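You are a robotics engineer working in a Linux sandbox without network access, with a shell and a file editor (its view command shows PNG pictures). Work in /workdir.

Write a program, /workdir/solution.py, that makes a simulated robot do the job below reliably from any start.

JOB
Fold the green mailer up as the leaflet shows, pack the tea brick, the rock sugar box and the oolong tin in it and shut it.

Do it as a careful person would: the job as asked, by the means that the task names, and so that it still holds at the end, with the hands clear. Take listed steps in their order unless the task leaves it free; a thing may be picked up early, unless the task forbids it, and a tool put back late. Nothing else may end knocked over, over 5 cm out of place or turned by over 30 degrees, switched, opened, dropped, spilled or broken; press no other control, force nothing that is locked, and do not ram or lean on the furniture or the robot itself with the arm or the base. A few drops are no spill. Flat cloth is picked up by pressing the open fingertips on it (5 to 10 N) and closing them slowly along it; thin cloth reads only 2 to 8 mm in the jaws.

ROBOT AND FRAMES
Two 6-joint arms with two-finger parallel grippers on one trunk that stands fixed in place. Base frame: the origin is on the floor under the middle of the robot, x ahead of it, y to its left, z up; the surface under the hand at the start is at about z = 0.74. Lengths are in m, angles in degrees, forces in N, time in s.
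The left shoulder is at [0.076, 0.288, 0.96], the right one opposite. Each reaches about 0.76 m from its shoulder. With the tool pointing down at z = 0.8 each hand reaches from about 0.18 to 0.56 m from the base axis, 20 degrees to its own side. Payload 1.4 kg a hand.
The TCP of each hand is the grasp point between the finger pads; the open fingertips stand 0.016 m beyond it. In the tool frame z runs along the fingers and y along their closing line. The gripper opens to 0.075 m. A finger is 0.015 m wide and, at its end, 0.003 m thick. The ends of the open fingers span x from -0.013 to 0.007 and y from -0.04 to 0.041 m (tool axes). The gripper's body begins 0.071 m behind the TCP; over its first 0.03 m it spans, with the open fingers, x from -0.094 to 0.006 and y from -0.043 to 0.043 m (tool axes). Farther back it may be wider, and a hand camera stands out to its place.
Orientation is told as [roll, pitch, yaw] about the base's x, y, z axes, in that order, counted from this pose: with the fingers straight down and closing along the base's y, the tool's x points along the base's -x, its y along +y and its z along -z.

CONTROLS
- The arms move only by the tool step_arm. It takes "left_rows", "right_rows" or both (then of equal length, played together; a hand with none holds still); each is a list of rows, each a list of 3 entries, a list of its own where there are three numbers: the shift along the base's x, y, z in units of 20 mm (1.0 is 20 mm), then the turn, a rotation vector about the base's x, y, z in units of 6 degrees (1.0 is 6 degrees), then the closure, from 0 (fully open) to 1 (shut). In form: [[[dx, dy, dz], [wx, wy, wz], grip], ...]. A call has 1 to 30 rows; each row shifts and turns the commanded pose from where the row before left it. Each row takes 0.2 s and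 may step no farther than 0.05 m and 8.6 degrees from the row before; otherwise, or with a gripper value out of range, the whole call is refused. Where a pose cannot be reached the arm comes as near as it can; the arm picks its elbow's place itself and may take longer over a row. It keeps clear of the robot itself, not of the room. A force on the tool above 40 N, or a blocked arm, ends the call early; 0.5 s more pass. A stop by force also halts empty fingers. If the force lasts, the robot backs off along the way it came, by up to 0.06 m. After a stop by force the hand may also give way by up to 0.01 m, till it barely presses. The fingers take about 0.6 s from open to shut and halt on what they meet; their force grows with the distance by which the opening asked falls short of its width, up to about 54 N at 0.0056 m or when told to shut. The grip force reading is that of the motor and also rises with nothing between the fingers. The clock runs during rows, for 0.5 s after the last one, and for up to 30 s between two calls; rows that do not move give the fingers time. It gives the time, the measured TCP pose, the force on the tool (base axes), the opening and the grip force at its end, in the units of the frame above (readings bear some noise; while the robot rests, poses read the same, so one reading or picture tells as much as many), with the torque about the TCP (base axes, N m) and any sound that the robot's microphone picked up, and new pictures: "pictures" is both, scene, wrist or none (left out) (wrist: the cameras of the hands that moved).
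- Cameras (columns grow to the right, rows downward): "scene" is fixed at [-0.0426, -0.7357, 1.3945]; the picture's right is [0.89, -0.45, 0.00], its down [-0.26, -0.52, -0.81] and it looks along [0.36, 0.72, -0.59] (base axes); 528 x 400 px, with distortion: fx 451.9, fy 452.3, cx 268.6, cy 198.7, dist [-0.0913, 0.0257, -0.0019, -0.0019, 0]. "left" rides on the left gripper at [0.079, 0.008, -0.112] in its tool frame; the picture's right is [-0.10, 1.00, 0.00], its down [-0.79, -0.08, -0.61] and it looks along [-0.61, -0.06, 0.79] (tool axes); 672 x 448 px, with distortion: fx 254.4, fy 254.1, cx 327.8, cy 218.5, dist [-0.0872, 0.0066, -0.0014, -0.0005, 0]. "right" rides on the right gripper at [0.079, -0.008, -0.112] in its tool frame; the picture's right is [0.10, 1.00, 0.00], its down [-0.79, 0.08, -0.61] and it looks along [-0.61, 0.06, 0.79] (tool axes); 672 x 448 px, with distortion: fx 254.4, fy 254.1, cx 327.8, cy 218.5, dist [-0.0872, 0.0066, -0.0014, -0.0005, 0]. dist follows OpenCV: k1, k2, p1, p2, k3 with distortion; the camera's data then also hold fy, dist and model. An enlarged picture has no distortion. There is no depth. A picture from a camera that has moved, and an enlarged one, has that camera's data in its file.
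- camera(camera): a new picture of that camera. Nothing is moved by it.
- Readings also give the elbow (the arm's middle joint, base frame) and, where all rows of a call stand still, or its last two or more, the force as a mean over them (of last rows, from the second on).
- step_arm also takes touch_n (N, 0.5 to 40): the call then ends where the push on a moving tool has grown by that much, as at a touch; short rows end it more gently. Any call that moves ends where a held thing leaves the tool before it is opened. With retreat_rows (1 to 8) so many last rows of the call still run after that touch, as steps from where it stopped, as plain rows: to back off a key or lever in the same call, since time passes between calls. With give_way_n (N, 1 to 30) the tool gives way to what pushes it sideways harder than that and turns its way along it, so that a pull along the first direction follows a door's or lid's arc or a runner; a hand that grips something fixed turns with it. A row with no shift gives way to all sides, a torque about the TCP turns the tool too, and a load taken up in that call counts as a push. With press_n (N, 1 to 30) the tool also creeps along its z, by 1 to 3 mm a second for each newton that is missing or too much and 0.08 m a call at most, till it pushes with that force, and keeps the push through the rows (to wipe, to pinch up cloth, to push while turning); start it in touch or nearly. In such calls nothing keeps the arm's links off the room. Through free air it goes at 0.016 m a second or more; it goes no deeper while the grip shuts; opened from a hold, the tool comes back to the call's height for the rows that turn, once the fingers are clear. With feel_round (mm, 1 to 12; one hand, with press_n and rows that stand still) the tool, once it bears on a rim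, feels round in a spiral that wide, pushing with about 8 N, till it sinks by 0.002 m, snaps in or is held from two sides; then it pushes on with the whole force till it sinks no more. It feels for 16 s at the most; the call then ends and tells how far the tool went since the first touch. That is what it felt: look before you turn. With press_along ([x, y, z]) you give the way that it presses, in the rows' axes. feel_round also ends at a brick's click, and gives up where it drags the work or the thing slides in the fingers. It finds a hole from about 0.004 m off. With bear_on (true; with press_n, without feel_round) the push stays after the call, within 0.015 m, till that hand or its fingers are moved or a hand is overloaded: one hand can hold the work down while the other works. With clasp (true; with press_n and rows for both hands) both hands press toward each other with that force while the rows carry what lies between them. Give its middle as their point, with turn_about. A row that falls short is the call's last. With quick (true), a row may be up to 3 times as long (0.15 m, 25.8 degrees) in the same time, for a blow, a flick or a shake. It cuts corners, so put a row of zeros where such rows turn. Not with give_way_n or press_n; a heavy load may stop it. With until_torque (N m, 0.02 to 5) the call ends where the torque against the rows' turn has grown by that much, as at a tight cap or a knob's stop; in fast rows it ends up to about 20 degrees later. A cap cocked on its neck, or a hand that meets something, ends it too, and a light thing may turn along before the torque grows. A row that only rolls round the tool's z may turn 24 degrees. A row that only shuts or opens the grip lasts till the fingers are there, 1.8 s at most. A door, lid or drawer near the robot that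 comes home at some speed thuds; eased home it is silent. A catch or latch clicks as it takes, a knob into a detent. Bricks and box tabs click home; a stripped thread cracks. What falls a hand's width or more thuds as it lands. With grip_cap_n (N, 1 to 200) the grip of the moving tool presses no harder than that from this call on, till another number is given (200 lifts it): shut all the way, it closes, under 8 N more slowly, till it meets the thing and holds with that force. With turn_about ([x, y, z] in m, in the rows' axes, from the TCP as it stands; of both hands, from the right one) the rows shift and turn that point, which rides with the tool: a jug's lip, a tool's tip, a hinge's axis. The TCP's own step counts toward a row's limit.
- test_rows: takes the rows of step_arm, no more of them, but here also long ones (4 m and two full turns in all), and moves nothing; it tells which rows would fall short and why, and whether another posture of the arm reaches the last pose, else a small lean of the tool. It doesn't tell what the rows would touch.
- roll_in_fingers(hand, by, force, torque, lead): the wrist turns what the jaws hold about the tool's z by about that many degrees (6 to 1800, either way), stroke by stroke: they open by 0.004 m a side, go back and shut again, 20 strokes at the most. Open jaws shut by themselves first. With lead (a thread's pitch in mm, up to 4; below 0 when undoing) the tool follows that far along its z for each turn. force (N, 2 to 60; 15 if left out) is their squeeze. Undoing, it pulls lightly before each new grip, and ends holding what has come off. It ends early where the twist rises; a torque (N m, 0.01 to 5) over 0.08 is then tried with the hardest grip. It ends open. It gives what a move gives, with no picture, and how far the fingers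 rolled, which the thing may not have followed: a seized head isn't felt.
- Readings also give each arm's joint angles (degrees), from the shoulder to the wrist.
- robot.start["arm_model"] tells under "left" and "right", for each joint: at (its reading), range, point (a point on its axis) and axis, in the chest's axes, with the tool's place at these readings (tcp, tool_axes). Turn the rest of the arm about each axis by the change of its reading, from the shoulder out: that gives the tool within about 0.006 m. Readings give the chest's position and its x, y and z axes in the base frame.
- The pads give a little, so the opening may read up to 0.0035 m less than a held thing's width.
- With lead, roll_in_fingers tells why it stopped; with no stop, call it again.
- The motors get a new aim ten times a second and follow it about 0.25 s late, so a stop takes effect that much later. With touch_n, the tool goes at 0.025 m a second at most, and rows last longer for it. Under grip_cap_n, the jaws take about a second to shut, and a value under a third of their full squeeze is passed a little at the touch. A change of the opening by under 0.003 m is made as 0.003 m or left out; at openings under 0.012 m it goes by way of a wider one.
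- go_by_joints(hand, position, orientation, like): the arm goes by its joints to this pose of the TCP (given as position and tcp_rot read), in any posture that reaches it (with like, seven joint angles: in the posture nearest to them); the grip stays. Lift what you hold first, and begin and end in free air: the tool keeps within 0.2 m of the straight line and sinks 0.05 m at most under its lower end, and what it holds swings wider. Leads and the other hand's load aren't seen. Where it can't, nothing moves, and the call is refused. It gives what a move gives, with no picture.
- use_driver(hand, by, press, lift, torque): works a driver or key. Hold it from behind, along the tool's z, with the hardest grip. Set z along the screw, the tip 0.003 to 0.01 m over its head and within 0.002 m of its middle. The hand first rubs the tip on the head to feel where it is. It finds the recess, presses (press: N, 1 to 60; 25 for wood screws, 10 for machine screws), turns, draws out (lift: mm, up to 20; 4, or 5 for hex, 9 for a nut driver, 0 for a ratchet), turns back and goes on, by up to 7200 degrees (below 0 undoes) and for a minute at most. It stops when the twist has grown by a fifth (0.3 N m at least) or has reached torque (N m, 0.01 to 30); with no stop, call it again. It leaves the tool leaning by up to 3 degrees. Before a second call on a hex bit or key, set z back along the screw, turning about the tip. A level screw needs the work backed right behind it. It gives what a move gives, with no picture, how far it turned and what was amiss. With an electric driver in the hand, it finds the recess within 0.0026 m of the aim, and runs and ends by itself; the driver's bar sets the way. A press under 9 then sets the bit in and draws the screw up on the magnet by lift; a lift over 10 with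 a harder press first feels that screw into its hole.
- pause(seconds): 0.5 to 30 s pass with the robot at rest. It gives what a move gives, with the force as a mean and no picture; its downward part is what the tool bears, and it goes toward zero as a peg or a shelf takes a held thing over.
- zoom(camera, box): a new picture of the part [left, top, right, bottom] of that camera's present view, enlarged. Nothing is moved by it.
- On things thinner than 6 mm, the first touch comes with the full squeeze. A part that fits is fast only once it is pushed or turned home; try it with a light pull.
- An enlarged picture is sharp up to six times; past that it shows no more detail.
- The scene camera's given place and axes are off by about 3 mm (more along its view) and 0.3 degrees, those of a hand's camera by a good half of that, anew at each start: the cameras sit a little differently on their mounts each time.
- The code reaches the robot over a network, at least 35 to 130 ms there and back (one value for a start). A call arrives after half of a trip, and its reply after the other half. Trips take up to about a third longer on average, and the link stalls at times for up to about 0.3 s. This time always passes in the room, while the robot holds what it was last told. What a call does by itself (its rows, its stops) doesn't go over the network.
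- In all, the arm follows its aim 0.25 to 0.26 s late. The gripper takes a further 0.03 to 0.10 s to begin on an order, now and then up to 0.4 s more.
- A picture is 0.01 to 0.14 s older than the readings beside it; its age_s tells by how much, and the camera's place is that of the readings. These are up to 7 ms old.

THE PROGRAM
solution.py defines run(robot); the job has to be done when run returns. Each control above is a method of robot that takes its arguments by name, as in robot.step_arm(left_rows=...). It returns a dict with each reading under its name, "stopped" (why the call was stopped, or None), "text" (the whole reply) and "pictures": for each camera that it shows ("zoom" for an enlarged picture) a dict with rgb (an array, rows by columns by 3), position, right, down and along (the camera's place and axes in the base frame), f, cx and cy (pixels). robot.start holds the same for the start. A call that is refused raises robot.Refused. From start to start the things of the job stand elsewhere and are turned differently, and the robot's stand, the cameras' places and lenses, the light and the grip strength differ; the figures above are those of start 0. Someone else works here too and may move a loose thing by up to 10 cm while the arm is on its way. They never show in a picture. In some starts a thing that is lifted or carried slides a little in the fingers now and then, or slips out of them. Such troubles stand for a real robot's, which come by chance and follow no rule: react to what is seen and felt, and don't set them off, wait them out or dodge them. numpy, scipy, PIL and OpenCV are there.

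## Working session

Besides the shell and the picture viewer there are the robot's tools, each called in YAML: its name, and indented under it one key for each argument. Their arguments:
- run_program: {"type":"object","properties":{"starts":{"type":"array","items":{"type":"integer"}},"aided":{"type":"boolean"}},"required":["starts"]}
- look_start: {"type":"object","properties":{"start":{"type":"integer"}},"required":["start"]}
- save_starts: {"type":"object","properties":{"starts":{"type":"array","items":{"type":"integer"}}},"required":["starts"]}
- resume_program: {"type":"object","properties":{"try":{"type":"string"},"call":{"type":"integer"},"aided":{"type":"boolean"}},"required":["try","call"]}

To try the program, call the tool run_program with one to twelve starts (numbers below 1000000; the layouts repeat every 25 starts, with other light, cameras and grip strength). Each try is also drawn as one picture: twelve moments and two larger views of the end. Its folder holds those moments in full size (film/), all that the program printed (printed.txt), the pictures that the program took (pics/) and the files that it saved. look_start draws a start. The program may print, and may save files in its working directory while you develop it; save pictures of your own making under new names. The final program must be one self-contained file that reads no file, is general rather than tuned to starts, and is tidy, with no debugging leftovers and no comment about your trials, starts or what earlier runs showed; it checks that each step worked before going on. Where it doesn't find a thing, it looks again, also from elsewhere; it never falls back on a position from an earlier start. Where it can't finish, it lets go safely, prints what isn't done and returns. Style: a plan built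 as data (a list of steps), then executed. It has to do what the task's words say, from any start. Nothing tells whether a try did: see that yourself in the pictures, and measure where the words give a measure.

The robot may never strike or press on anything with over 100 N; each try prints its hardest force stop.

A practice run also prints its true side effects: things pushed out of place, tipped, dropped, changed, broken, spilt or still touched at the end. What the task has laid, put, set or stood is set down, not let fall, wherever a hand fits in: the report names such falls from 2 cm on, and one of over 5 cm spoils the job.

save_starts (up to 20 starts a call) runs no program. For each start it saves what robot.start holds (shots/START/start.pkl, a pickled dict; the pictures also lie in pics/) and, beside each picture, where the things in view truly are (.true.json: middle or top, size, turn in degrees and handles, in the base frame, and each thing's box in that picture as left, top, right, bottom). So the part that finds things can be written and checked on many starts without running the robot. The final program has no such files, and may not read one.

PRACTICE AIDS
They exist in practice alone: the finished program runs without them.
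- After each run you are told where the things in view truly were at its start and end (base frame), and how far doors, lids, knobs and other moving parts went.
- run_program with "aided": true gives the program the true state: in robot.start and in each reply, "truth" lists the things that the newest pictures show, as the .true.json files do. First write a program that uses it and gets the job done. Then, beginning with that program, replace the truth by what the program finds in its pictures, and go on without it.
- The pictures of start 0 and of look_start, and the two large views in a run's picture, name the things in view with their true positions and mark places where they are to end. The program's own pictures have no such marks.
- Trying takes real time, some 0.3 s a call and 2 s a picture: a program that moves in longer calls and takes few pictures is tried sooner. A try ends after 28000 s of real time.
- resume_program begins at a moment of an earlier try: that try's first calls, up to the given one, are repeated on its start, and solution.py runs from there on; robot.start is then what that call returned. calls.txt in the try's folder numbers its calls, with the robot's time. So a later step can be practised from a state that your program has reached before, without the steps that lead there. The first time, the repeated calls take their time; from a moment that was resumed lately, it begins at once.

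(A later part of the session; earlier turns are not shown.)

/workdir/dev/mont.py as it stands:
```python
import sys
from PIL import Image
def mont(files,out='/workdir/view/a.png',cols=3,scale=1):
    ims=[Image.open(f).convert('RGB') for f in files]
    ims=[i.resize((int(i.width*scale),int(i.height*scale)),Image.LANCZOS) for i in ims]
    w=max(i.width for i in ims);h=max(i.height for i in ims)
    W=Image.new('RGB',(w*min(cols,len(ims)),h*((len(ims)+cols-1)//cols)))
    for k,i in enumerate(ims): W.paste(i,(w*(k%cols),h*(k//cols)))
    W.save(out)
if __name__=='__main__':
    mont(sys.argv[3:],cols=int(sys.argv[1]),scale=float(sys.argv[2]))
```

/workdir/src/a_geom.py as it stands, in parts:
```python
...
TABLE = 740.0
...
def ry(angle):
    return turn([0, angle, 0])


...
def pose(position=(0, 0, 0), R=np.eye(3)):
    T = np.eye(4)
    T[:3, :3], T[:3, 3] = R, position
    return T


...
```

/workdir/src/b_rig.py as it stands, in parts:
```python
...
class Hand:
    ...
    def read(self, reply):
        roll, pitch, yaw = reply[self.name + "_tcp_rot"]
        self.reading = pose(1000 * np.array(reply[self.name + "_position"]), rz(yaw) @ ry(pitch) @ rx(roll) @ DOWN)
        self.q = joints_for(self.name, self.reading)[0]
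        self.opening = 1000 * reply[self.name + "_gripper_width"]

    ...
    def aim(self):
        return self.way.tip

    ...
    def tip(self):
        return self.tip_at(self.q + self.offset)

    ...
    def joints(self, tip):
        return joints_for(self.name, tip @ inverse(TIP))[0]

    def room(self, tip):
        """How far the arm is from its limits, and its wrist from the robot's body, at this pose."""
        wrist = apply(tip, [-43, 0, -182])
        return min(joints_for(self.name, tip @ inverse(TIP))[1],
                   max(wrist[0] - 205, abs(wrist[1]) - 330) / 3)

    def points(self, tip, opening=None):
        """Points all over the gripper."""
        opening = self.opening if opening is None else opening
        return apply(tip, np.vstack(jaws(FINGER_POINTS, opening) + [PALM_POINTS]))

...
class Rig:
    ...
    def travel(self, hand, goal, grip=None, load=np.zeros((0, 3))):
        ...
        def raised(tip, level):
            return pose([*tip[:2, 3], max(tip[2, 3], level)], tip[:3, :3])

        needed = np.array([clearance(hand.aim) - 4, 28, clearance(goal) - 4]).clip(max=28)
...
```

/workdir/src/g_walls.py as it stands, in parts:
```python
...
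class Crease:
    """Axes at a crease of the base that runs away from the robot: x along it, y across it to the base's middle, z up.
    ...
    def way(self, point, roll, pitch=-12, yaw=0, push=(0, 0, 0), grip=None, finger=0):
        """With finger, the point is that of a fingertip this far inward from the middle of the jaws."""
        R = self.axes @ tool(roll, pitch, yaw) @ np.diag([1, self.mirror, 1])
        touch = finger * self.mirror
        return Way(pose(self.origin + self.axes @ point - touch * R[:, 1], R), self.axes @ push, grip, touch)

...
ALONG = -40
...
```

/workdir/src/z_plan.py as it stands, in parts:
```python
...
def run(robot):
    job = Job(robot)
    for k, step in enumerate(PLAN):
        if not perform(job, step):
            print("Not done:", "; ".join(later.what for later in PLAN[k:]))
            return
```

```bash
cd /workdir && cat src/e_job.py src/f_lay.py src/g_walls.py src/h_sides.py src/z_plan.py
```

```text
# ---------------------------------------------------------------- what is known of the work

class Job:
    def __init__(self, robot):
        self.rig = Rig(robot)
        self.mailer = Mailer(pose([440, 0, TABLE]))
        self.rounds = []
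        self.places = {}

    def believe(self, mailer):
        self.mailer = mailer
        self.rig.obstacles = mailer.cloud()

    def look(self, hands=None, unsure=None, shift=4):
        """Bring the model up to date. unsure gives the range of each crease that has been worked on."""
        views = [self.rig.view(hand) for hand in hands or self.rig.hands] + [self.rig.view()]
        fit = track_mailer(self.mailer, views, unsure or {}, shift)
        if fit.support < 40 or fit.misfit > 0.5:
            raise Trouble("the mailer isn't seen as expected")
        self.believe(fit.mailer)
        return fit

    def stand_back(self, *hands, grip=None):
        """Take these hands up to their own sides, from where they overlook the work."""
        for hand in hands or self.rig.hands:
            post = looking_at(np.array([400, 70 * hand.side, TABLE]), tool(-40 * hand.side), 420)
            self.rig.travel(hand, post, grip)


def find_blank(job, attempt):
    rig = job.rig
    for hand in rig.hands[::-1]:
        target = np.array([430 + 50 * attempt, 60 * hand.side, TABLE])
        rig.travel(hand, looking_at(target, tool(-20 * hand.side, -12), 440), OPEN)
    doubt = (3, 0.5) if job.rounds else (20, 5)
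    views = [rig.view()] + [rig.view(hand, doubt) for hand in rig.hands]
    fit = search_mailer(Mailer(pose([440, 0, TABLE])), views, 240, 180)
    if fit.support < 200 or fit.misfit > 0.5:
        raise Trouble("the flat mailer isn't to be seen")
    job.believe(fit.mailer)


def gauge_arms(job, attempt, postures):
    """Look at the flat blank in many postures: its known outline shows how far the joints' readings are off."""
    rig, sightings = job.rig, []
    if attempt:
        find_blank(job, 0)
    middle = apply(job.mailer.pose, [0, 60, 0])
    for hand in rig.hands:
        job.stand_back(rig.other(hand))
        for roll, pitch, yaw, distance, ahead in postures:
            axes = tool(-roll * hand.side, pitch, yaw * hand.side)
            choices = [looking_at(middle + [ahead - back, aside * hand.side, 0], axes, distance)
                       for back in (0, 50, 100, 150) for aside in (0, 60, 120)]
            for tip in choices:
                if hand.room(tip) > 6 and hand.points(tip)[:, 0].max() < 620:
                    rig.travel(hand, tip)
                    sightings.append(sight_blank(rig, hand, job.mailer, (4, 1) if job.rounds else (20, 5)))
                    break
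    sightings = [s for s in sightings if s]
    if min(sum(s.hand == name for s in sightings) for name in HANDS) < 0.6 * len(postures):
        raise Trouble("the blank was lost from sight")
    rounds = job.rounds + [(job.mailer.pose, sightings)]
    arms, blanks, misfit = solve_arms(rounds)
    if misfit > 4:
        raise Trouble("the blank moved while it was looked at")
    job.rounds = rounds
    for hand in rig.hands:
        goal = hand.goal - hand.offset
        hand.offset, hand.mount = arms[hand.name]
        hand.goal = goal + hand.offset
        hand.way = hand.way._replace(tip=pose(-hand.trim) @ hand.tip_at(hand.goal))
    job.believe(Mailer(blanks[-1]))


# ---------------------------------------------------------------- laying the blank out

WORK_SPOT = np.array([405, 0, TABLE])
BLANK_MIDDLE = np.array([0, 46, 0])


def fingertip(point, hand, height=0):
    """The shut fingertips upright over this point of the table, leaning away from the other hand."""
    choices = [pose([*point[:2], TABLE + height], tool(-roll * hand.side, pitch))
               for roll in (14, 24) for pitch in (-10, -20, -30)]
    return next((tip for tip in choices if hand.room(tip) > 10), choices[-1])


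def drag(job, touches, goal):
    """Press the fingertips on these points of the flat blank and take it to the goal pose."""
    rig, start = job.rig, job.mailer.level()
    places = [blend(start @ pose(BLANK_MIDDLE), goal @ pose(BLANK_MIDDLE), s) @ pose(-BLANK_MIDDLE) for s in np.linspace(0, 1, 7)]
    paths = {}
    for hand, point in touches.items():
        spots = apply(inverse(start), point)
        spots = np.array([apply(place, spots) for place in places])
        axes = min((fingertip(spot, hand)[:3, :3] for spot in spots), key=lambda R: abs(R[2, 2]))
        pulls = np.gradient(spots, axis=0)
        pulls *= 3 / (np.linalg.norm(pulls, axis=1)[:, None] + 1)
        paths[hand] = [Way(pose(spot + [0, 0, 1], axes), pull + [0, 0, -9]) for spot, pull in zip(spots, pulls)]
        rig.travel(hand, pose([0, 0, 22]) @ paths[hand][0].tip, SHUT)
    rig.move({hand: [ways[0].tip, Way(ways[0].tip, (0, 0, -9))] for hand, ways in paths.items()}, pace=10, rest=1)
    rig.move(paths, pace=14, rest=1)
    rig.move({hand: [Way(hand.aim, (0, 0, -4)), hand.aim, pose([0, 0, 40]) @ hand.aim] for hand in paths})
    job.mailer.pose = goal


def lay_blank(job, attempt):
    """Bring the blank to the work spot, with its front and back walls to the two hands."""
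    rig = job.rig
    for _ in range(7):
        job.stand_back()
        job.look(shift=20)
        now = job.mailer.level()
        middle, twist = apply(now, BLANK_MIDDLE), -wrap(job.mailer.yaw, 180)
        if abs(twist) < 3 and np.linalg.norm((now[:3, 3] - WORK_SPOT) / [8, 20, 1]) < 1:
            return
        target = WORK_SPOT + (rz(job.mailer.yaw + twist) @ BLANK_MIDDLE if abs(twist) < 55 else 0)
        shift = target - middle
        if np.linalg.norm(shift) > 75:
            point = middle + 45 * shift / np.linalg.norm(shift)
            drag(job, {rig.left if (middle + target)[1] > 0 else rig.right: point}, pose(shift) @ now)
        else:
            twist = np.clip(twist, -55, 55)
            touches = {hand: middle + rz(-twist / 2) @ [0, 85 * hand.side, 0] for hand in rig.hands}
            drag(job, touches, pose(shift) @ about(middle, rz(twist)) @ now)
    raise Trouble("the blank doesn't come to lie straight")


# ---------------------------------------------------------------- front and back wall

class Crease:
    """Axes at a crease of the base that runs away from the robot: x along it, y across it to the base's middle, z up.

    hand is the one outside the crease, helper the other. They are mirrored as needed, so a roll above 0
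    always leans the gripper to the outside.
    """

    def __init__(self, job, panel):
        level = job.mailer.level()
        self.origin = apply(level, [*PANELS[INDEX[panel]].hinge, 0])
        inward = (level[:3, 3] - self.origin) / np.linalg.norm(level[:3, 3] - self.origin)
        self.mirror = np.sign(inward[1])
        self.axes = np.array([np.cross(inward, [0, 0, self.mirror]), inward, [0, 0, 1]]).T
        self.hand = job.rig.right if self.mirror > 0 else job.rig.left
        self.helper = job.rig.other(self.hand)

    def way(self, point, roll, pitch=-12, yaw=0, push=(0, 0, 0), grip=None, finger=0):
        """With finger, the point is that of a fingertip this far inward from the middle of the jaws."""
        R = self.axes @ tool(roll, pitch, yaw) @ np.diag([1, self.mirror, 1])
        touch = finger * self.mirror
        return Way(pose(self.origin + self.axes @ point - touch * R[:, 1], R), self.axes @ push, grip, touch)

    def local(self, point):
        return (point - self.origin) @ self.axes

    def angle_at(self, hand):
        """How far a panel is folded that leans on this hand's fingertips."""
        _, y, z = self.local(hand.tip[:3, 3])
        return heading([-y, z - CARD / 2]) + np.degrees(FINGERTIP / np.hypot(y, z))


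FINGERTIP = 3.5
ALONG = -40


def on_panel(angle, radius, x=ALONG):
    """Where fingertips touch the outer face of a panel that is folded by this angle."""
    return np.array([x, -radius * cos(angle) - FINGERTIP * sin(angle), CARD / 2 + radius * sin(angle) - FINGERTIP * cos(angle)])


def inward(angle):
    return np.array([0, sin(angle), cos(angle)])


def crease_moment(angle, rest):
    """About what a long crease resists with, in N mm."""
    return np.clip(6.5 * (angle - rest), 0, 170 + angle)


def hold_down(rig, hand, way, force):
    """Press the shut fingertips on the card."""
    rig.travel(hand, pose([0, 0, 20]) @ way.tip, SHUT)
    rig.move({hand: [way.tip, Way(way.tip, (0, 0, -force))]}, pace=10, rest=1)


def let_up(rig, hand, height=40):
    rig.move({hand: [hand.aim, hand.aim @ pose([0, 0, -height])]})


def pinch_front(job, attempt):
    """Pinch the flat front wall between its edge and the base, and tip the gripper over to start the crease."""
    rig = job.rig
    for tip_over in (28, 42, 42, 42):
        crease = Crease(job, "front")
        hand = crease.hand
        job.stand_back(crease.helper)

        def jaw(z, roll, press=0):
            return crease.way([ALONG, 11.5, z], roll, push=[0, 0, -press], finger=FULL_OPEN / 2)

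        upright = 4 if job.mailer["front"] < 5 else 0
        rig.travel(hand, jaw(22, upright).tip, OPEN)
        rig.settle(hand)
        rig.move({hand: [jaw(1, upright), jaw(1, upright, 22)]}, pace=8, rest=1)
        rig.set_grip(hand, SHUT, cap=15)
        stop = rig.move({hand: [jaw(1, -roll, 22) for roll in span(0, tip_over, 4)]}, rest=1, may_stop=True)
        if not stop:
            rig.move({hand: [jaw(1, -15, 22), jaw(1, -15, 3)]}, may_stop=True)
        rig.set_grip(hand, OPEN)
        rig.move({hand: pose([0, 0, 50]) @ hand.aim})
        rig.travel(hand, crease.way([ALONG, -120, 60], 50).tip, SHUT)
        job.look(unsure={"front": (0, 35)}, shift=6)
        if job.mailer["front"] > 17:
            return
    raise Trouble("the front wall doesn't come up")


def tilt_base(job, attempt):
    """Hold the back wall down and raise the whole base by the front wall: that starts the back crease."""
    rig, front, back = job.rig, Crease(job, "front"), Crease(job, "back")
    hand, depth = front.hand, 2 * HALF_WIDTH
    hold_down(rig, back.hand, back.way([ALONG + 20, -16, 1], 38), 14)
    lean = job.mailer["front"] + 5
    rig.travel(hand, front.way([ALONG, -85, 20], 55).tip, SHUT)
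    rig.move({hand: front.way([ALONG, -68, 4], 55)}, pace=10)
    rig.settle(hand)
    touch = on_panel(lean, 36) - [0, depth, 0]

    def raised(angle, force):
        return front.way(rx(-angle) @ touch + [0, depth, 0], np.interp(angle, [30, 100], [55, 35]), push=force * inward(angle + 8))

    rig.move({hand: [front.way([ALONG, touch[1] + depth, 4], 55), raised(0, 0)]}, pace=8)
    rig.move({hand: [raised(angle, min(angle / 7, 2)) for angle in span(0, 100, 6)]}, pace=20, rest=1)
    rig.move({hand: [raised(angle, 0) for angle in span(100, 35, 8)] + [front.way([ALONG, -70, 90], 55)]}, pace=25)

    def lowered(angle):
        return back.way(rx(angle) @ [ALONG + 20, 52, 3], np.interp(angle, [0, 70], [22, 38]))

    rig.move({back.hand: [back.hand.aim, back.way([ALONG + 20, -8, 30], 38)]})
    rig.move({back.hand: [lowered(angle) for angle in span(75, 0, 8)]}, pace=10, rest=2)
    rig.move({back.hand: back.way([ALONG + 20, 70, 90], 22)})
    job.mailer["back"] = 50
    job.believe(job.mailer)
    job.stand_back()
    job.look(unsure={"front": (10, 45), "back": (25, 70)}, shift=15)


# where the helper holds the base (from the crease; its roll, pitch and force), and how far out the hand comes in from
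WALL_WORK = {"back": (88, -42, -12, 15, 165), "front": (70, -8, 0, 18, 60)}


def press_over(job, wall, peak):
    """Push the wall over to about this angle and let it spring back. Gives the angle that it reached."""
    rig, crease, rest, radius = job.rig, Crease(job, wall), job.mailer[wall], 43
    hand, helper = crease.hand, crease.helper
    inside, roll, pitch, weight, outside = WALL_WORK[wall]
    holder = crease.way([ALONG + 20, inside, 1], roll, pitch)

    def pushed(angles, extra=0, share=1):
        forces = [share * (crease_moment(angle, rest) / radius + extra) * inward(angle) for angle in angles]
        return {hand: [crease.way(on_panel(angle, radius), np.interp(angle, [75, 150], [55, 40]), -18, push=force)
                       for angle, force in zip(angles, forces)],
                helper: [Way(holder.tip, crease.axes @ [0, -0.6 * force[1], -weight]) for force in forces]}

    start = pushed([rest - 13])[hand][0]
    job.stand_back(hand)
    hold_down(rig, helper, holder, weight)
    rig.travel(hand, pose(crease.axes @ [0, -outside, 12]) @ start.tip, SHUT)
    rig.move({hand: [pose(crease.axes @ [0, -30, 0]) @ start.tip, start]}, pace=18)
    rig.move(pushed(span(rest - 13, peak, 7)), rest=2)
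    extra = 0
    for _ in range(3):
        short = peak - crease.angle_at(hand)
        tell('at %.0f extra %.1f' % (peak - short, extra))
        if short < 3:
            break
        extra += min(0.25 * short, 3)
        rig.move(pushed([peak], extra), rest=2)
    reached = crease.angle_at(hand)
    snap(f'over{SPY.n}', 180, (0, 0, 60))
    rig.move(pushed(span(peak, 62, 9), share=0.4))
    rig.move({hand: pose(crease.axes @ [0, -90, 15]) @ hand.aim, helper: holder})
    rig.move({helper: pose([0, 0, 70]) @ holder.tip})
    job.mailer[wall] = max(rest, 0.6 * reached - 10)
    job.believe(job.mailer)
    return reached


def stand_wall(job, attempt, wall):
    """Over-fold the wall so far that it springs back to nearly upright."""
    peak = 146
    for _ in range(3):
        if job.mailer[wall] > 77:
            return
        reached = press_over(job, wall, peak)
        job.stand_back()
        job.look(unsure={wall: (60, 100), f"left {wall} ear": (-30, 0), f"right {wall} ear": (-30, 0)}, shift=8)
        peak = min(reached + (82 - job.mailer[wall]) / 0.6, 165)
    raise Trouble(f"the {wall} wall doesn't stay up")


# ---------------------------------------------------------------- ears and side walls

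FACING = pose([398, 0, TABLE], rz(-90))
CARD_GRIP = 25


def front_wall_grip(mailer, x, heel, lean):
    """Jaws over the top of the front wall at x, their heel toward this end of it and raised by lean."""
    frame = mailer.frames()[INDEX["front"]]
    along, down = -heel * frame[:3, 0], frame[:3, 1]
    return pose(apply(frame, [x, -94, CARD / 2]), np.array([along, np.cross(down, along), down]).T @ ry(-lean))


def take_front_wall(job, hand, tip):
    rig, up = job.rig, -job.mailer.frames()[INDEX["front"]][:3, 1]
    rig.travel(hand, pose(48 * up) @ tip, closure(32))
    rig.settle(hand)
    rig.move({hand: tip}, pace=15)
    rig.set_grip(hand, SHUT, CARD_GRIP)
    if not 0.4 < hand.opening < 7:
        leave_front_wall(job, hand)
        raise Trouble("the front wall isn't in the jaws")


def leave_front_wall(job, hand):
    job.rig.set_grip(hand, closure(26))
    job.rig.move({hand: pose([0, 0, 55]) @ hand.aim}, may_stop=True)


def face_robot(job, attempt):
    """Turn and shift the box by its front wall, taking a new hold where the wrist can't turn on."""
    rig = job.rig
    for _ in range(5):
        now = job.mailer.level()
        distance, angle = gap(now, FACING)
        if distance < 12 and angle < 4:
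            return
        motions = [blend(now, FACING, share) @ inverse(now) for share in np.linspace(0, 1, 13)]
        choices = []
        for hand, heel, lean in product(rig.hands, (1, -1), (10, 30)):
            tip = front_wall_grip(job.mailer, -26 * heel, heel, lean)
            rooms = np.minimum.accumulate([min(hand.room(m @ tip), hand.room(pose([0, 0, 55]) @ m @ tip)) for m in motions])
            if tip[1, 3] * hand.side > -45:
                choices.append(((rooms > 4).sum(), rooms[0], hand, tip))
        count, _, hand, tip = max(choices, key=lambda choice: choice[:2])
        if count < 2:
            raise Trouble("neither hand reaches the front wall")
        job.stand_back(rig.other(hand))
        take_front_wall(job, hand, tip)
        rig.move({hand: [pose([0, 0, 1]) @ motion @ tip for motion in motions[:count]]}, pace=15, rest=1, may_stop=True)
        leave_front_wall(job, hand)
        job.mailer.pose = motions[count - 1] @ job.mailer.pose
        job.believe(job.mailer)
        job.stand_back()
        job.look(unsure={"front": (65, 100)}, shift=12)
    raise Trouble("the box doesn't come to face the robot")


def hold_base(job, crease, inside, roll):
    """The helper holds the base down, this far from the crease."""
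    holder = crease.way([-8, inside, 1], -roll, -24)
    job.stand_back(crease.hand)
    hold_down(job.rig, crease.helper, holder, 18)


def leave_base(job, crease):
    helper = crease.helper
    job.rig.move({helper: [helper.aim, pose([-10, 0, 70]) @ helper.aim]})


def fold_ear(job, attempt, side, end):
    """Push the ear round, well past square, so that it springs back to lie along the side."""
    rig, name, peak = job.rig, f"{side} {end} ear", 150
    for _ in range(3):
        rest = job.mailer[name]
        if rest > 74:
            return
        crease, trial = Crease(job, f"{side} wall"), copy.deepcopy(job.mailer)
        hand = crease.hand

        def pushed(angle, share=1):
            trial[name] = angle
            frame = trial.frames()[INDEX[name]]
            point = apply(frame, [-138 * SIDE[side], 88 if end == "back" else -88, -5])
            force = share * 0.28 * crease_moment(angle, rest) / 42 * frame[:3, 2]
            return crease.way(crease.local(point), 50, -10 if end == "back" else 0, 90, push=force @ crease.axes)

        hold_base(job, crease, 108, 22)
        start = pushed(rest - 22)
        rig.travel(hand, start.tip @ pose([0, 0, -45]), SHUT)
        rig.settle(hand)
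        rig.move({hand: [pushed(angle) for angle in span(rest - 22, peak, 9)]}, pace=14, rest=2)
        tell('peak'); snap(f'ear{SPY.n}', 170, (0, 0, 60))
        rig.move({hand: [pushed(angle, 0.4) for angle in span(peak, 70, 12)]}, pace=20)
        rig.move({hand: hand.aim @ pose([0, 0, -60])})
        leave_base(job, crease)
        job.mailer[name] = 0.6 * peak - 10
        job.believe(job.mailer)
        job.stand_back()
        job.look(unsure={name: (30, 115), end: (60, 100)})
        peak = min(peak + (84 - job.mailer[name]) / 0.6, 185)
    raise Trouble(f"the {name} doesn't stay in")


# ---------------------------------------------------------------- the plan

Step = namedtuple("Step", "what action settings", defaults=({},))
TRIES = 3

# roll, pitch and yaw of the tool, the camera's distance, and how far beyond the blank's middle it looks
FIRST_LOOKS = [(5, -15, 0, 380, 0), (10, 12, 0, 260, -60), (48, 0, 0, 340, -20), (-12, -20, -35, 290, 50),
               (25, 0, 65, 290, 0), (30, -10, -70, 280, 0)]

SECOND_LOOKS = [(50, -12, 0, 220, -40), (55, 0, 0, 300, 40), (20, -12, 0, 200, 20), (-25, -15, 0, 240, -60),
                (0, -32, 0, 260, 80), (0, 5, 0, 210, -60), (15, -15, 80, 240, 0), (15, -5, -80, 240, 0)]

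PLAN = [
    Step("find the flat mailer", find_blank),
    Step("gauge the arms", gauge_arms, dict(postures=FIRST_LOOKS)),
    Step("lay the blank straight", lay_blank),
    Step("gauge the arms at the work spot", gauge_arms, dict(postures=SECOND_LOOKS)),
    Step("start the front crease", pinch_front),
    Step("start the back crease", tilt_base),
    Step("stand the back wall up", stand_wall, dict(wall="back")),
    Step("stand the front wall up", stand_wall, dict(wall="front")),
    Step("turn the front to the robot", face_robot),
    *[Step(f"fold the {side} {end} ear in", fold_ear, dict(side=side, end=end)) for side in HANDS for end in ("back", "front")],
]


def perform(job, step):
    for attempt in range(TRIES):
        try:
            step.action(job, attempt, **step.settings)
            return True
        except Trouble as trouble:
            print(f"{step.what}: {trouble}")
    return False


def run(robot):
    job = Job(robot)
    for k, step in enumerate(PLAN):
        if not perform(job, step):
            print("Not done:", "; ".join(later.what for later in PLAN[k:]))
            return
```

```bash
cd /workdir && cat dev/build.py dev/hooks.py dev/t.py dev/mock.py
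```

```text
"""build.py [-f] [-r RUN STEP] [-l LAST] [extra.py]  -> solution.py"""
import sys,glob,pickle,base64
a=sys.argv[1:];s=''.join(open(f).read() for f in sorted(glob.glob('/workdir/src/*.py')))
if '-f' not in a:
    res=None;last=None
    if '-r' in a:
        i=a.index('-r');d=glob.glob(f'/workdir/runs/{a[i+1]}*')[0];b=open(f'{d}/st{a[i+2]}.pkl','rb').read()
        res=base64.b64encode(b).decode();print('try',d.split('/')[-1],'call',pickle.loads(b)['n'])
    if '-l' in a: last=int(a[a.index('-l')+1])
    s+=open('/workdir/dev/hooks.py').read()+f'\nRESUME={res!r}\nLAST={last}\n'
    for f in a:
        if f.endswith('.py'): s+=open(f).read()
compile(s,'solution.py','exec');open('/workdir/solution.py','w').write(s)


# ================================================================ DEV HOOKS
import pickle, base64, time, traceback
from PIL import Image
np.set_printoptions(precision=1, suppress=True, linewidth=200)
TN = {'front': 'front wall', 'back': 'back wall', 'lid': 'lid', 'flap': 'tuck flap'}
for _s in ('left', 'right'):
    TN.update({_s + ' front ear': _s + ' front ear', _s + ' back ear': _s + ' back ear', _s + ' wall': _s + ' outer wall',
               _s + ' top': _s + ' wall top', _s + ' inner': _s + ' inner wall', _s + ' wing': _s + ' lid wing'})
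SHORT = {n: ''.join(w[0] for w in n.split()).upper() if ' ' in n else n[:2] for n in TN}
for _s in 'lr': SHORT[('left' if _s == 'l' else 'right') + ' wing'] = _s.upper() + 'G'


class Spy:
    def __init__(s, robot, n):
        s.r, s.n, s.start, s.Refused, s.T, s.fresh = robot, n, robot.start, robot.Refused, {}, set()
        s.take(robot.start)

    def take(s, rep):
        s.last = rep
        t = rep.get('truth') or []
        t = t['things'] if isinstance(t, dict) else t
        s.fresh = {x['name'].replace('green mailer ', '') for x in t}
        s.T.update({x['name'].replace('green mailer ', ''): x for x in t})

    def __getattr__(s, name):
        def call(**kw):
            s.n += 1
            rep = getattr(s.r, name)(**kw)
            s.take(rep)
            x = [f'{k}: {v}' for k, v in rep.items() if ('reach' in k or k == 'stopped' or 'sound' in k or 'heard' in k) and v]
            if x: print(f'  #{s.n}', *[y[:110] for y in x])
            return rep
        return call


def angs(m): return ' '.join(f'{SHORT[n]}={m[n]:.0f}' for n in TN if abs(m[n]) > .9)
def where(m): return f'@{m.pose[0,3]:.1f},{m.pose[1,3]:.1f},{m.yaw:.1f}'


def true_mailer():
    T = SPY.T
    m = copy.deepcopy(JOB.mailer)
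    if 'green mailer' in T:
        g = T['green mailer']
        m.pose = pose([g['centre'][0] * 1e3, g['centre'][1] * 1e3, TABLE], rz(g['yaw']))
        m.tilt = g['tilt']
    for n, t in TN.items():
        if t in T: m[n] = T[t]['now']
    return m


def tell(tag=''):
    if 'green mailer' in SPY.T:
        m = true_mailer()
        stale = [SHORT[n] for n, t in TN.items() if t not in SPY.fresh]
        print(f'#{SPY.n} {tag} T{where(m)} t{m.tilt} {angs(m)}', ('~' + ','.join(stale)) if 0 < len(stale) < 7 else '~' * bool(stale))
    else:
        print(f'#{SPY.n} {tag}')


def snap(name, half=170, at=(0, 0, 30)):
    sc = SPY.camera(camera='scene')['pictures']['scene'] if 'scene' not in CAMS else CAMS['scene']
    CAMS['scene'] = sc
    v = View(sc, camera_pose(sc), (1, 1)); p = apply(JOB.mailer.level(), at); u = v.pixels(p)
    h = half * sc['f'] / np.linalg.norm(p - v.pose[:3, 3])
    r = SPY.zoom(camera='scene', box=[int(max(0, u[0] - h)), int(max(0, u[1] - h * .75)), int(min(528, u[0] + h)), int(min(400, u[1] + h * .75))])
    Image.fromarray(np.clip(r['pictures']['zoom']['rgb'] * 1.3, 0, 255).astype(np.uint8)).save(name + '.png')


def wsnap(hand, name, box=(148, 20, 508, 260)):
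    r = SPY.zoom(camera=hand.name, box=list(box))
    Image.fromarray(np.clip(r['pictures']['zoom']['rgb'] * 1.3, 0, 255).astype(np.uint8)).save(name + '.png')


CAMS = {}
USE_TRUTH = False
_look, _solve = Job.look, solve_arms


def solve_arms(rounds):
    r = _solve(rounds); print('arms', *[v[0] for v in r[0].values()], 'misfit %.2f' % r[2], len(rounds[-1][1])); return r


def dev_look(self, *a, **k):
    if 'MOCK' in globals():
        for n, (lo, hi) in (k.get('unsure') or {}).items(): self.mailer[n] = (lo + hi) / 2 if not lo <= self.mailer[n] <= hi or self.mailer[n] == 0 else self.mailer[n]
        return self.believe(self.mailer)
    before = copy.deepcopy(self.mailer)
    log = []
    view = self.rig.view
    self.rig.view = lambda *b, **c: log.append(view(*b, **c)) or log[-1]
    try:
        fit = _look(self, *a, **k)
    except Trouble:
        if not USE_TRUTH: raise
        fit = None; print('LOOK FAILED')
    finally:
        del self.rig.view
        t = true_mailer() if 'green mailer' in SPY.T else None
        pickle.dump(dict(before=vars(before), args=(k.get('unsure'), k.get('shift', 4)), truth=t and vars(t), views=[(v.picture, v.pose, v.doubt, v.blind > 0) for v in log]), open(f'look{SPY.n}.pkl', 'wb'))
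    if t and fit:
        m = fit.mailer
        bad = ' '.join(f'{SHORT[n]}:{m[n]:.0f}/{t[n]:.0f}' for n in TN if abs(m[n] - t[n]) > 3 or n in (k.get('unsure') or {}))
        print(f'#{SPY.n} look s{fit.support} m{fit.misfit:.2f} d', (m.pose - t.pose)[:2, 3], '%.1f' % wrap(m.yaw - t.yaw), bad)
    if USE_TRUTH:
        if fit and np.linalg.norm((fit.mailer.pose - t.pose)[:2, 3]) < 20: t.pose = fit.mailer.pose
        self.believe(t)
    return fit


Job.look = dev_look


def freeze(job, k):
    d = {key: v for key, v in vars(job).items() if key not in ('rig', 'mailer', 'rounds')}
    return dict(k=k, n=SPY.n, job=d, mailer=vars(job.mailer), hands=[dict(vars(h), way=tuple(h.way)) for h in job.rig.hands],
                rounds=[(b, [tuple(s) for s in ss]) for b, ss in job.rounds], T=SPY.T)


def run(robot):
    global SPY, JOB
    st = pickle.loads(base64.b64decode(RESUME)) if RESUME else None
    SPY = Spy(robot, st['n'] if st else 0)
    if st:
        fake = dict(position=[0, 0, 0], right=[1, 0, 0], down=[0, 1, 0], along=[0, 0, 1])
        SPY.start = dict(SPY.pause(seconds=0.5), pictures=dict(left=fake, right=fake))
    JOB = job = Job(SPY)
    first = 0
    if st:
        first = st['k']; vars(job).update(st['job']); vars(job.mailer).update(st['mailer'])
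        for h, d in zip(job.rig.hands, st['hands']): vars(h).update(d, way=Way(*d['way']))
        job.rounds = [(b, [Sighting(*s) for s in ss]) for b, ss in st['rounds']]
        SPY.T = st['T'] | SPY.T
        job.believe(job.mailer)
    if 'patch' in globals(): patch(job)
    for k, step in list(enumerate(PLAN))[first:LAST]:
        t0 = time.process_time()
        try:
            ok = perform(job, step)
        except Exception:
            print(traceback.format_exc()[-700:]); ok = False
        tell(f'[{k}] {step.what} ({time.process_time() - t0:.0f}s) {where(job.mailer)} {angs(job.mailer)} |')
        if not ok:
            print('FAILED at', k, step.what); break
        pickle.dump(freeze(job, k + 1), open(f'st{k + 1}.pkl', 'wb'))
USE_TRUTH=True
"""mock.py K : run solution.py on a perfect kinematic robot with drawn pictures (no physics)."""
import sys,pickle,os,json,glob,numpy as np
from scipy.spatial.transform import Rotation as Rot
import runpy
NS=runpy.run_path('/workdir/solution.py');globals().update({k:v for k,v in NS.items() if not k.startswith('__')});run.__globals__['MOCK']=True
class Mock:
    class Refused(Exception): pass
    def __init__(s,k):
        s.start=pickle.load(open(f'/workdir/shots/{k}/start.pkl','rb'));s.H={h:Hand(h,s.start) for h in HANDS}
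        s.T={h:s.H[h].reading for h in HANDS};s.g={h:0 for h in HANDS};s.rows=0;s.pics=0
        s.things={x['name']:x for f in glob.glob(f'/workdir/shots/{k}/pics/*.true.json') for x in json.load(open(f))['things']}
        if RESUME:
            for h,d in zip(HANDS,pickle.loads(base64.b64decode(RESUME))['hands']): s.T[h]=d['command'];s.g[h]=d['way'][2]
    def rep(s):
        r={'stopped':None}
        for h in HANDS:
            r[h+'_position']=s.T[h][:3,3]/1e3;r[h+'_tcp_rot']=Rot.from_matrix(s.T[h][:3,:3]@DOWN).as_euler('xyz',degrees=True)
            r[h+'_gripper_width']=max(.075*(1-s.g[h]),.002);r[h+'_ft_force']=np.zeros(3)
        return r
    def step_arm(s,**k):
        for i in range(30):
            for h in HANDS:
                R=k.get(h+'_rows',[])
                if i<len(R):
                    d,w,s.g[h]=R[i];s.rows+=1
                    if np.linalg.norm(d)>2.5 or np.linalg.norm(w)*6>8.6: print('ROW TOO LONG',h,i,R[i])
                    s.T[h]=pose(s.T[h][:3,3]+20*np.array(d),turn(6*np.array(w))@s.T[h][:3,:3])
                    if joints_for(h,s.T[h])[1]<-1: print('LIMIT',h,joints_for(h,s.T[h]))
            d=np.linalg.norm(apply(s.T['left'],[-44,0,-120])-apply(s.T['right'],[-44,0,-120]))
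            if CHECK and i<len(k.get('left_rows',k.get('right_rows'))): s.check()
            if d<135 and i<len(k.get('left_rows',k.get('right_rows'))): print('CLOSE %.0f'%d,end=' ')
        return s.rep()
    def camera(s,camera):
        s.pics+=1;c=dict(s.start['pictures'][camera])
        if camera!='scene':
            W=s.T[camera]@s.H[camera].eye;c.update(position=W[:3,3]/1e3,right=W[:3,0],down=W[:3,1],along=W[:3,2])
        if DRAW:
            g=s.things['green mailer'];m=Mailer(pose([g['centre'][0]*1e3,g['centre'][1]*1e3,TABLE],rz(g['yaw'])))
            v=View(c,camera_pose(c),(1,1));im=np.full(c['rgb'].shape,170,np.uint8)
            for p,F in zip(PANELS,m.frames()):
                o=np.array([(*q[:2],CARD) for q in p.outline]);o=np.vstack([np.linspace(a,b,8) for a,b in zip(o,np.roll(o,-1,0))])
                cv2.fillPoly(im,[np.round(v.pixels(apply(F,o))*8).astype(np.int32)],(40,100,60),cv2.LINE_AA,3)
            c['rgb']=im
        return {'pictures':{camera:c}}
    def zoom(s,**k): return {'pictures':{'zoom':s.start['pictures']['scene']}}
    def __getattr__(s,n): return lambda **k:s.rep()
CHECK=False
DRAW=not RESUME;MOCK=True
os.chdir('/tmp')
for k in sys.argv[1:]:
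    m=Mock(int(k));run(m);print('rows',m.rows,'pics',m.pics)
```

resume_program:
  try: "031_start1"
  call: 138
  aided: true

```text
start 1: the program ran to its end; ended at 382 s after 22 calls; force stops 0; side effects: none; picture: runs/032_start1/film.png
truly, at the start (base frame, m): green mailer middle [0.44, -0.079, 0.741], turned 1.0 degrees; tea brick middle [0.369, -0.382, 0.749], turned -7.0 degrees; green mailer inside top [0.44, -0.075, 0.743], turned 1.0 degrees; rock sugar box middle [0.478, -0.285, 0.75], turned -161.0 degrees; oolong tin middle [0.355, 0.316, 0.75], turned 75.0 degrees; green mailer left front ear middle [0.32, -0.167, 0.741], turned to -0.0 degrees (shut 90.0, open 0.0); green mailer left back ear middle [0.318, 0.006, 0.741], turned to 0.0 degrees (shut 90.0, open 0.0); green mailer left lid wing middle [0.33, 0.096, 0.741], turned to 0.0 degrees (shut 90.0, open 0.0); green mailer front wall middle [0.441, -0.167, 0.741], turned to 0.0 degrees (shut 90.0, open 0.0); green mailer left outer wall middle [0.313, -0.08, 0.741], turned to -0.0 degrees (shut 90.0, open 0.0); green mailer left wall top middle [0.28, -0.081, 0.741], turned to 0.0 degrees (shut 90.0, open 0.0); green mailer left inner wall middle [0.249, -0.081, 0.741], turned to 0.0 degrees (shut 90.0, open 0.0); green mailer back wall middle [0.439, 0.009, 0.741], turned to -0.0 degrees (shut 90.0, open 0.0); green mailer lid middle [0.438, 0.096, 0.741], turned to -0.0 degrees (shut 90.0, open 0.0); green mailer tuck flap middle [0.437, 0.178, 0.741], turned to -0.0 degrees (shut 90.0, open 0.0); green mailer right front ear middle [0.562, -0.164, 0.741], turned to -0.0 degrees (shut 90.0, open 0.0)
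truly, at the end (base frame, m): green mailer middle [0.421, -0.005, 0.741], turned -7.0 degrees; tea brick middle [0.369, -0.382, 0.749], turned -7.0 degrees; green mailer inside top [0.422, -0.001, 0.743], turned -7.0 degrees; rock sugar box middle [0.478, -0.285, 0.75], turned -161.0 degrees; oolong tin middle [0.355, 0.316, 0.75], turned 75.0 degrees; green mailer tuck flap middle [0.433, 0.098, 0.935], turned to 0.0 degrees (shut 90.0, open 0.0); green mailer left lid wing middle [0.323, 0.092, 0.855], turned to 0.1 degrees (shut 90.0, open 0.0); green mailer lid middle [0.431, 0.079, 0.854], turned to -0.6 degrees (shut 90.0, open 0.0); green mailer front wall middle [0.411, -0.091, 0.752], turned to 22.1 degrees (shut 90.0, open 0.0); green mailer left back ear middle [0.309, 0.075, 0.768], turned to -3.9 degrees (shut 90.0, open 0.0); green mailer left front ear middle [0.291, -0.076, 0.752], turned to 0.1 degrees (shut 90.0, open 0.0); green mailer right lid wing middle [0.539, 0.067, 0.855], turned to 0.0 degrees (shut 90.0, open 0.0); green mailer back wall middle [0.429, 0.06, 0.77], turned to 77.3 degrees (shut 90.0, open 0.0); green mailer right front ear middle [0.532, -0.103, 0.752], turned to -0.0 degrees (shut 90.0, open 0.0); green mailer left outer wall middle [0.295, 0.009, 0.742], turned to 0.1 degrees (shut 90.0, open 0.0); green mailer right back ear middle [0.549, 0.047, 0.768], turned to -3.9 degrees (shut 90.0, open 0.0)
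truly, parts that move: green mailer left front ear turns from 90 (shut) to 0 (open) degrees: -0 at the start, -0 to 0.1 on the way, 0.1 at the end; green mailer left back ear turns from 90 (shut) to 0 (open) degrees: 0 at the start, -16.9 to 0 on the way, -3.9 at the end; green mailer left lid wing turns from 90 (shut) to 0 (open) degrees: 0 at the start, 0 to 0.1 on the way, 0.1 at the end; green mailer front wall turns from 90 (shut) to 0 (open) degrees: 0 at the start, 0 to 49.3 on the way, 22.1 at the end; green mailer left outer wall turns from 90 (shut) to 0 (open) degrees: -0 at the start, -0 to 1.5 on the way, 0.1 at the end; green mailer left wall top turns from 90 (shut) to 0 (open) degrees: 0 at the start, 0 to 0 on the way, -0 at the end; green mailer left inner wall turns from 90 (shut) to 0 (open) degrees: 0 at the start, 0 to 0 on the way, -0 at the end; green mailer back wall turns from 90 (shut) to 0 (open) degrees: -0 at the start, -0.6 to 142.5 on the way, 77.3 at the end
#145 at 141 extra 0.0 T@421.0,-6.0,-7.0 t0 fr=22 ba=140 li=-2 LBE=-11 ~RFE,RBE,RW,RT,RI
#146 at 142 extra 1.4 T@421.0,-6.0,-7.0 t0 fr=22 ba=142 li=-4 LBE=-15 ~RFE,RBE,RW,RT,RI
#147 at 143 extra 2.2 T@421.0,-6.0,-7.0 t0 fr=22 ba=142 li=-5 LBE=-17 ~RFE,RBE,RW,RT,RI
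#157 look s505 m0.09 d [-8.6 -9.2] -0.3 ba:75/77 LBE:-4/-4 RBE:-6/-4
#157 [6] stand the back wall up (1s) @412.4,-14.2,-7.3 fr=22 ba=77 LBE=-4 RBE=-4 | T@421.0,-5.0,-7.0 t0 fr=22 ba=77 LBE=-4 RBE=-4 ~LT,LI,RW,RT,RI
stand the front wall up: the left hand has no free way
stand the front wall up: the left hand has no free way
stand the front wall up: the left hand has no free way
#160 [7] stand the front wall up (0s) @412.4,-14.2,-7.3 fr=22 ba=77 LBE=-4 RBE=-4 | T@421.0,-5.0,-7.0 t0 fr=22 ba=77 LBE=-4 RBE=-4 ~LT,LI,RW,RT,RI
FAILED at 7 stand the front wall up
```

```bash
cd /workdir && ls runs/032_start1 runs/032_start1/film | head -50; python3 dev/mont.py 2 1 runs/032_start1/over*.png runs/032_start1/film/$(ls runs/032_start1/film | tail -1)
```

```text
runs/032_start1:
calls.txt
film
film.png
look157.pkl
over147.png
pics
printed.txt
solution.py
st7.pkl

runs/032_start1/film:
00_224s.png
01_237s.png
02_250s.png
03_266s.png
04_282s.png
05_297s.png
06_334s.png
07_334s.png
08_356s.png
09_359s.png
10_376s.png
11_382s.png
```

View /workdir/runs/032_start1/film.png

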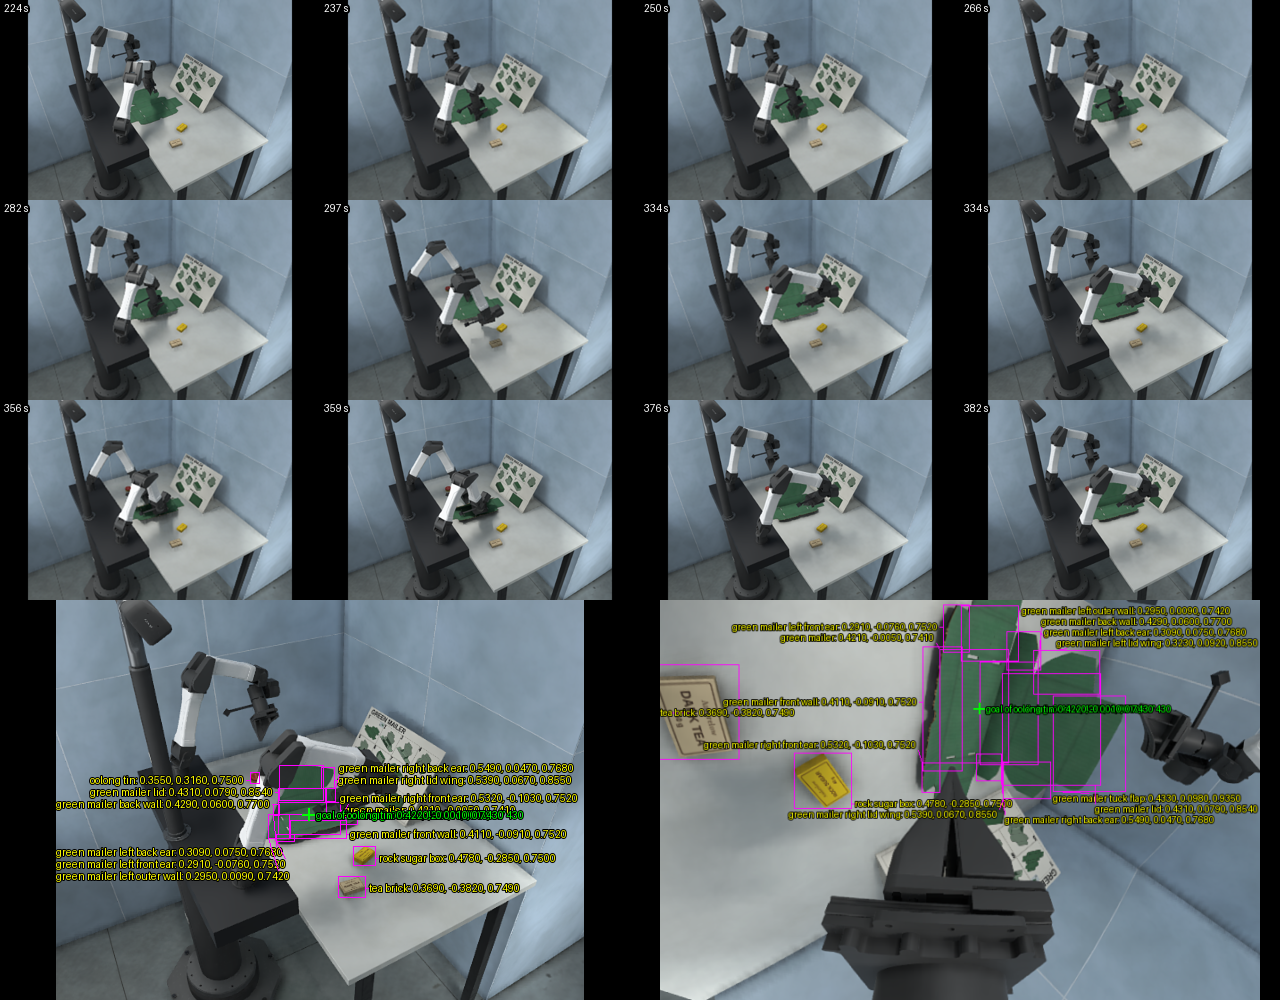

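```bash
cd /workdir && cat > dev/st.py <<'EOF'
"""from st import * ; job=load(RUN,K): offline job with the saved state and a mock robot."""
import sys,pickle,glob,numpy as np,subprocess,runpy,os
def load(run,k,start=1):
    subprocess.run(['python3','/workdir/dev/build.py','-r',run,str(k),'dev/t.py'],cwd='/workdir')
    a=sys.argv;sys.argv=['mock.py']
    M=runpy.run_path('/workdir/dev/mock.py');sys.argv=a
    G=M['run'].__globals__
    G['LAST']=0
    M['run'](M['Mock'](start))
    return G['JOB'],G
EOF
cat > /tmp/d1.py <<'EOF'
import sys;sys.path.insert(0,'/workdir/dev')
from st import *
job,G=load('032',7);globals().update({k:v for k,v in G.items() if not k.startswith('__')})
rig=job.rig;c=Crease(job,'front');h=c.helper
holder=c.way([ALONG+20,70,1],-8,0)
goal=pose([0,0,20])@holder.tip
print(goal[:3,3],h.aim[:3,3],h.room(goal))
for lv in (0,50,90,140,200,230,260,310):
    t=pose([*goal[:2,3],max(goal[2,3],TABLE+lv)],goal[:3,:3])
    things=cKDTree(rig.obstacles)
    print(lv,h.room(t),h.joints(t),things.query(h.points(t,0))[0].min())
EOF
python3 /tmp/d1.py
```

```text
try 032_start1 call 157
[394.   -0.7 761. ] [357.2 245.9 949.6] 32.683739296566785
0 32.683739296566785 [36.5 54.5 72.1 49.5 83.  29.4] 15.468821861363313
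50 30.448359115424807 [36.5 51.9 70.  54.2 83.  29.4] 22.392246287376743
90 25.910103553259887 [36.5 49.2 65.6 61.3 83.  29.4] 31.59245040617817
140 16.437339717627864 [36.5 47.7 56.8 71.6 83.  29.4] 43.07817229637206
200 0.2290470629717305 [36.5 50.7 37.6 87.8 83.  29.4] 73.21640848146096
230 -14.89588086117449 [ 36.5  59.4  13.8 102.9  83.   29.4] 93.15810783113805
260 -17.660039931923095 [ 36.5  56.7  13.8 105.7  83.   29.4] 104.03117093695634
310 -24.192356408582214 [ 36.5  52.4  13.8 109.9  83.   29.4] 131.09123685061545
```

```bash
cd /workdir && python3 - <<'EOF'
s=open('src/b_rig.py').read()
s=s.replace("""            return pose([*tip[:2, 3], max(tip[2, 3], level)], tip[:3, :3])
""","""            choices = [pose([*tip[:2, 3], level], ry(pitch) @ tip[:3, :3]) for pitch in (0, -15, -30, -45)]
            return tip if tip[2, 3] >= level else next((high for high in choices if hand.room(high) > 5), choices[0])
""")
open('src/b_rig.py','w').write(s)
EOF
python3 dev/build.py -r 032 7 dev/t.py && python3 dev/mock.py 1
```

```text
try 032_start1 call 157
#165 at 167 extra 0.0 T@421.0,-5.0,-7.0 t0 fr=22 ba=77 LBE=-4 RBE=-4 ~
#173 [7] stand the front wall up (0s) @412.4,-14.2,-7.3 fr=90 ba=77 LFE=-15 LBE=-4 RFE=-15 RBE=-4 | T@421.0,-5.0,-7.0 t0 fr=22 ba=77 LBE=-4 RBE=-4 ~
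#197 [8] turn the front to the robot (0s) @398.0,0.0,-90.0 fr=90 ba=77 LFE=-15 LBE=-4 RFE=-15 RBE=-4 | T@421.0,-5.0,-7.0 t0 fr=22 ba=77 LBE=-4 RBE=-4 ~
#205 peak T@421.0,-5.0,-7.0 t0 fr=22 ba=77 LBE=-4 RBE=-4 ~
#211 [9] fold the left back ear in (0s) @398.0,0.0,-90.0 fr=90 ba=77 LFE=-15 LBE=80 RFE=-15 RBE=-4 | T@421.0,-5.0,-7.0 t0 fr=22 ba=77 LBE=-4 RBE=-4 ~
#219 peak T@421.0,-5.0,-7.0 t0 fr=22 ba=77 LBE=-4 RBE=-4 ~
#225 [10] fold the left front ear in (0s) @398.0,0.0,-90.0 fr=90 ba=77 LFE=80 LBE=80 RFE=-15 RBE=-4 | T@421.0,-5.0,-7.0 t0 fr=22 ba=77 LBE=-4 RBE=-4 ~
#233 peak T@421.0,-5.0,-7.0 t0 fr=22 ba=77 LBE=-4 RBE=-4 ~
#239 [11] fold the right back ear in (0s) @398.0,0.0,-90.0 fr=90 ba=77 LFE=80 LBE=80 RFE=-15 RBE=80 | T@421.0,-5.0,-7.0 t0 fr=22 ba=77 LBE=-4 RBE=-4 ~
#247 peak T@421.0,-5.0,-7.0 t0 fr=22 ba=77 LBE=-4 RBE=-4 ~
#253 [12] fold the right front ear in (0s) @398.0,0.0,-90.0 fr=90 ba=77 LFE=80 LBE=80 RFE=80 RBE=80 | T@421.0,-5.0,-7.0 t0 fr=22 ba=77 LBE=-4 RBE=-4 ~
rows 1030 pics 1
```

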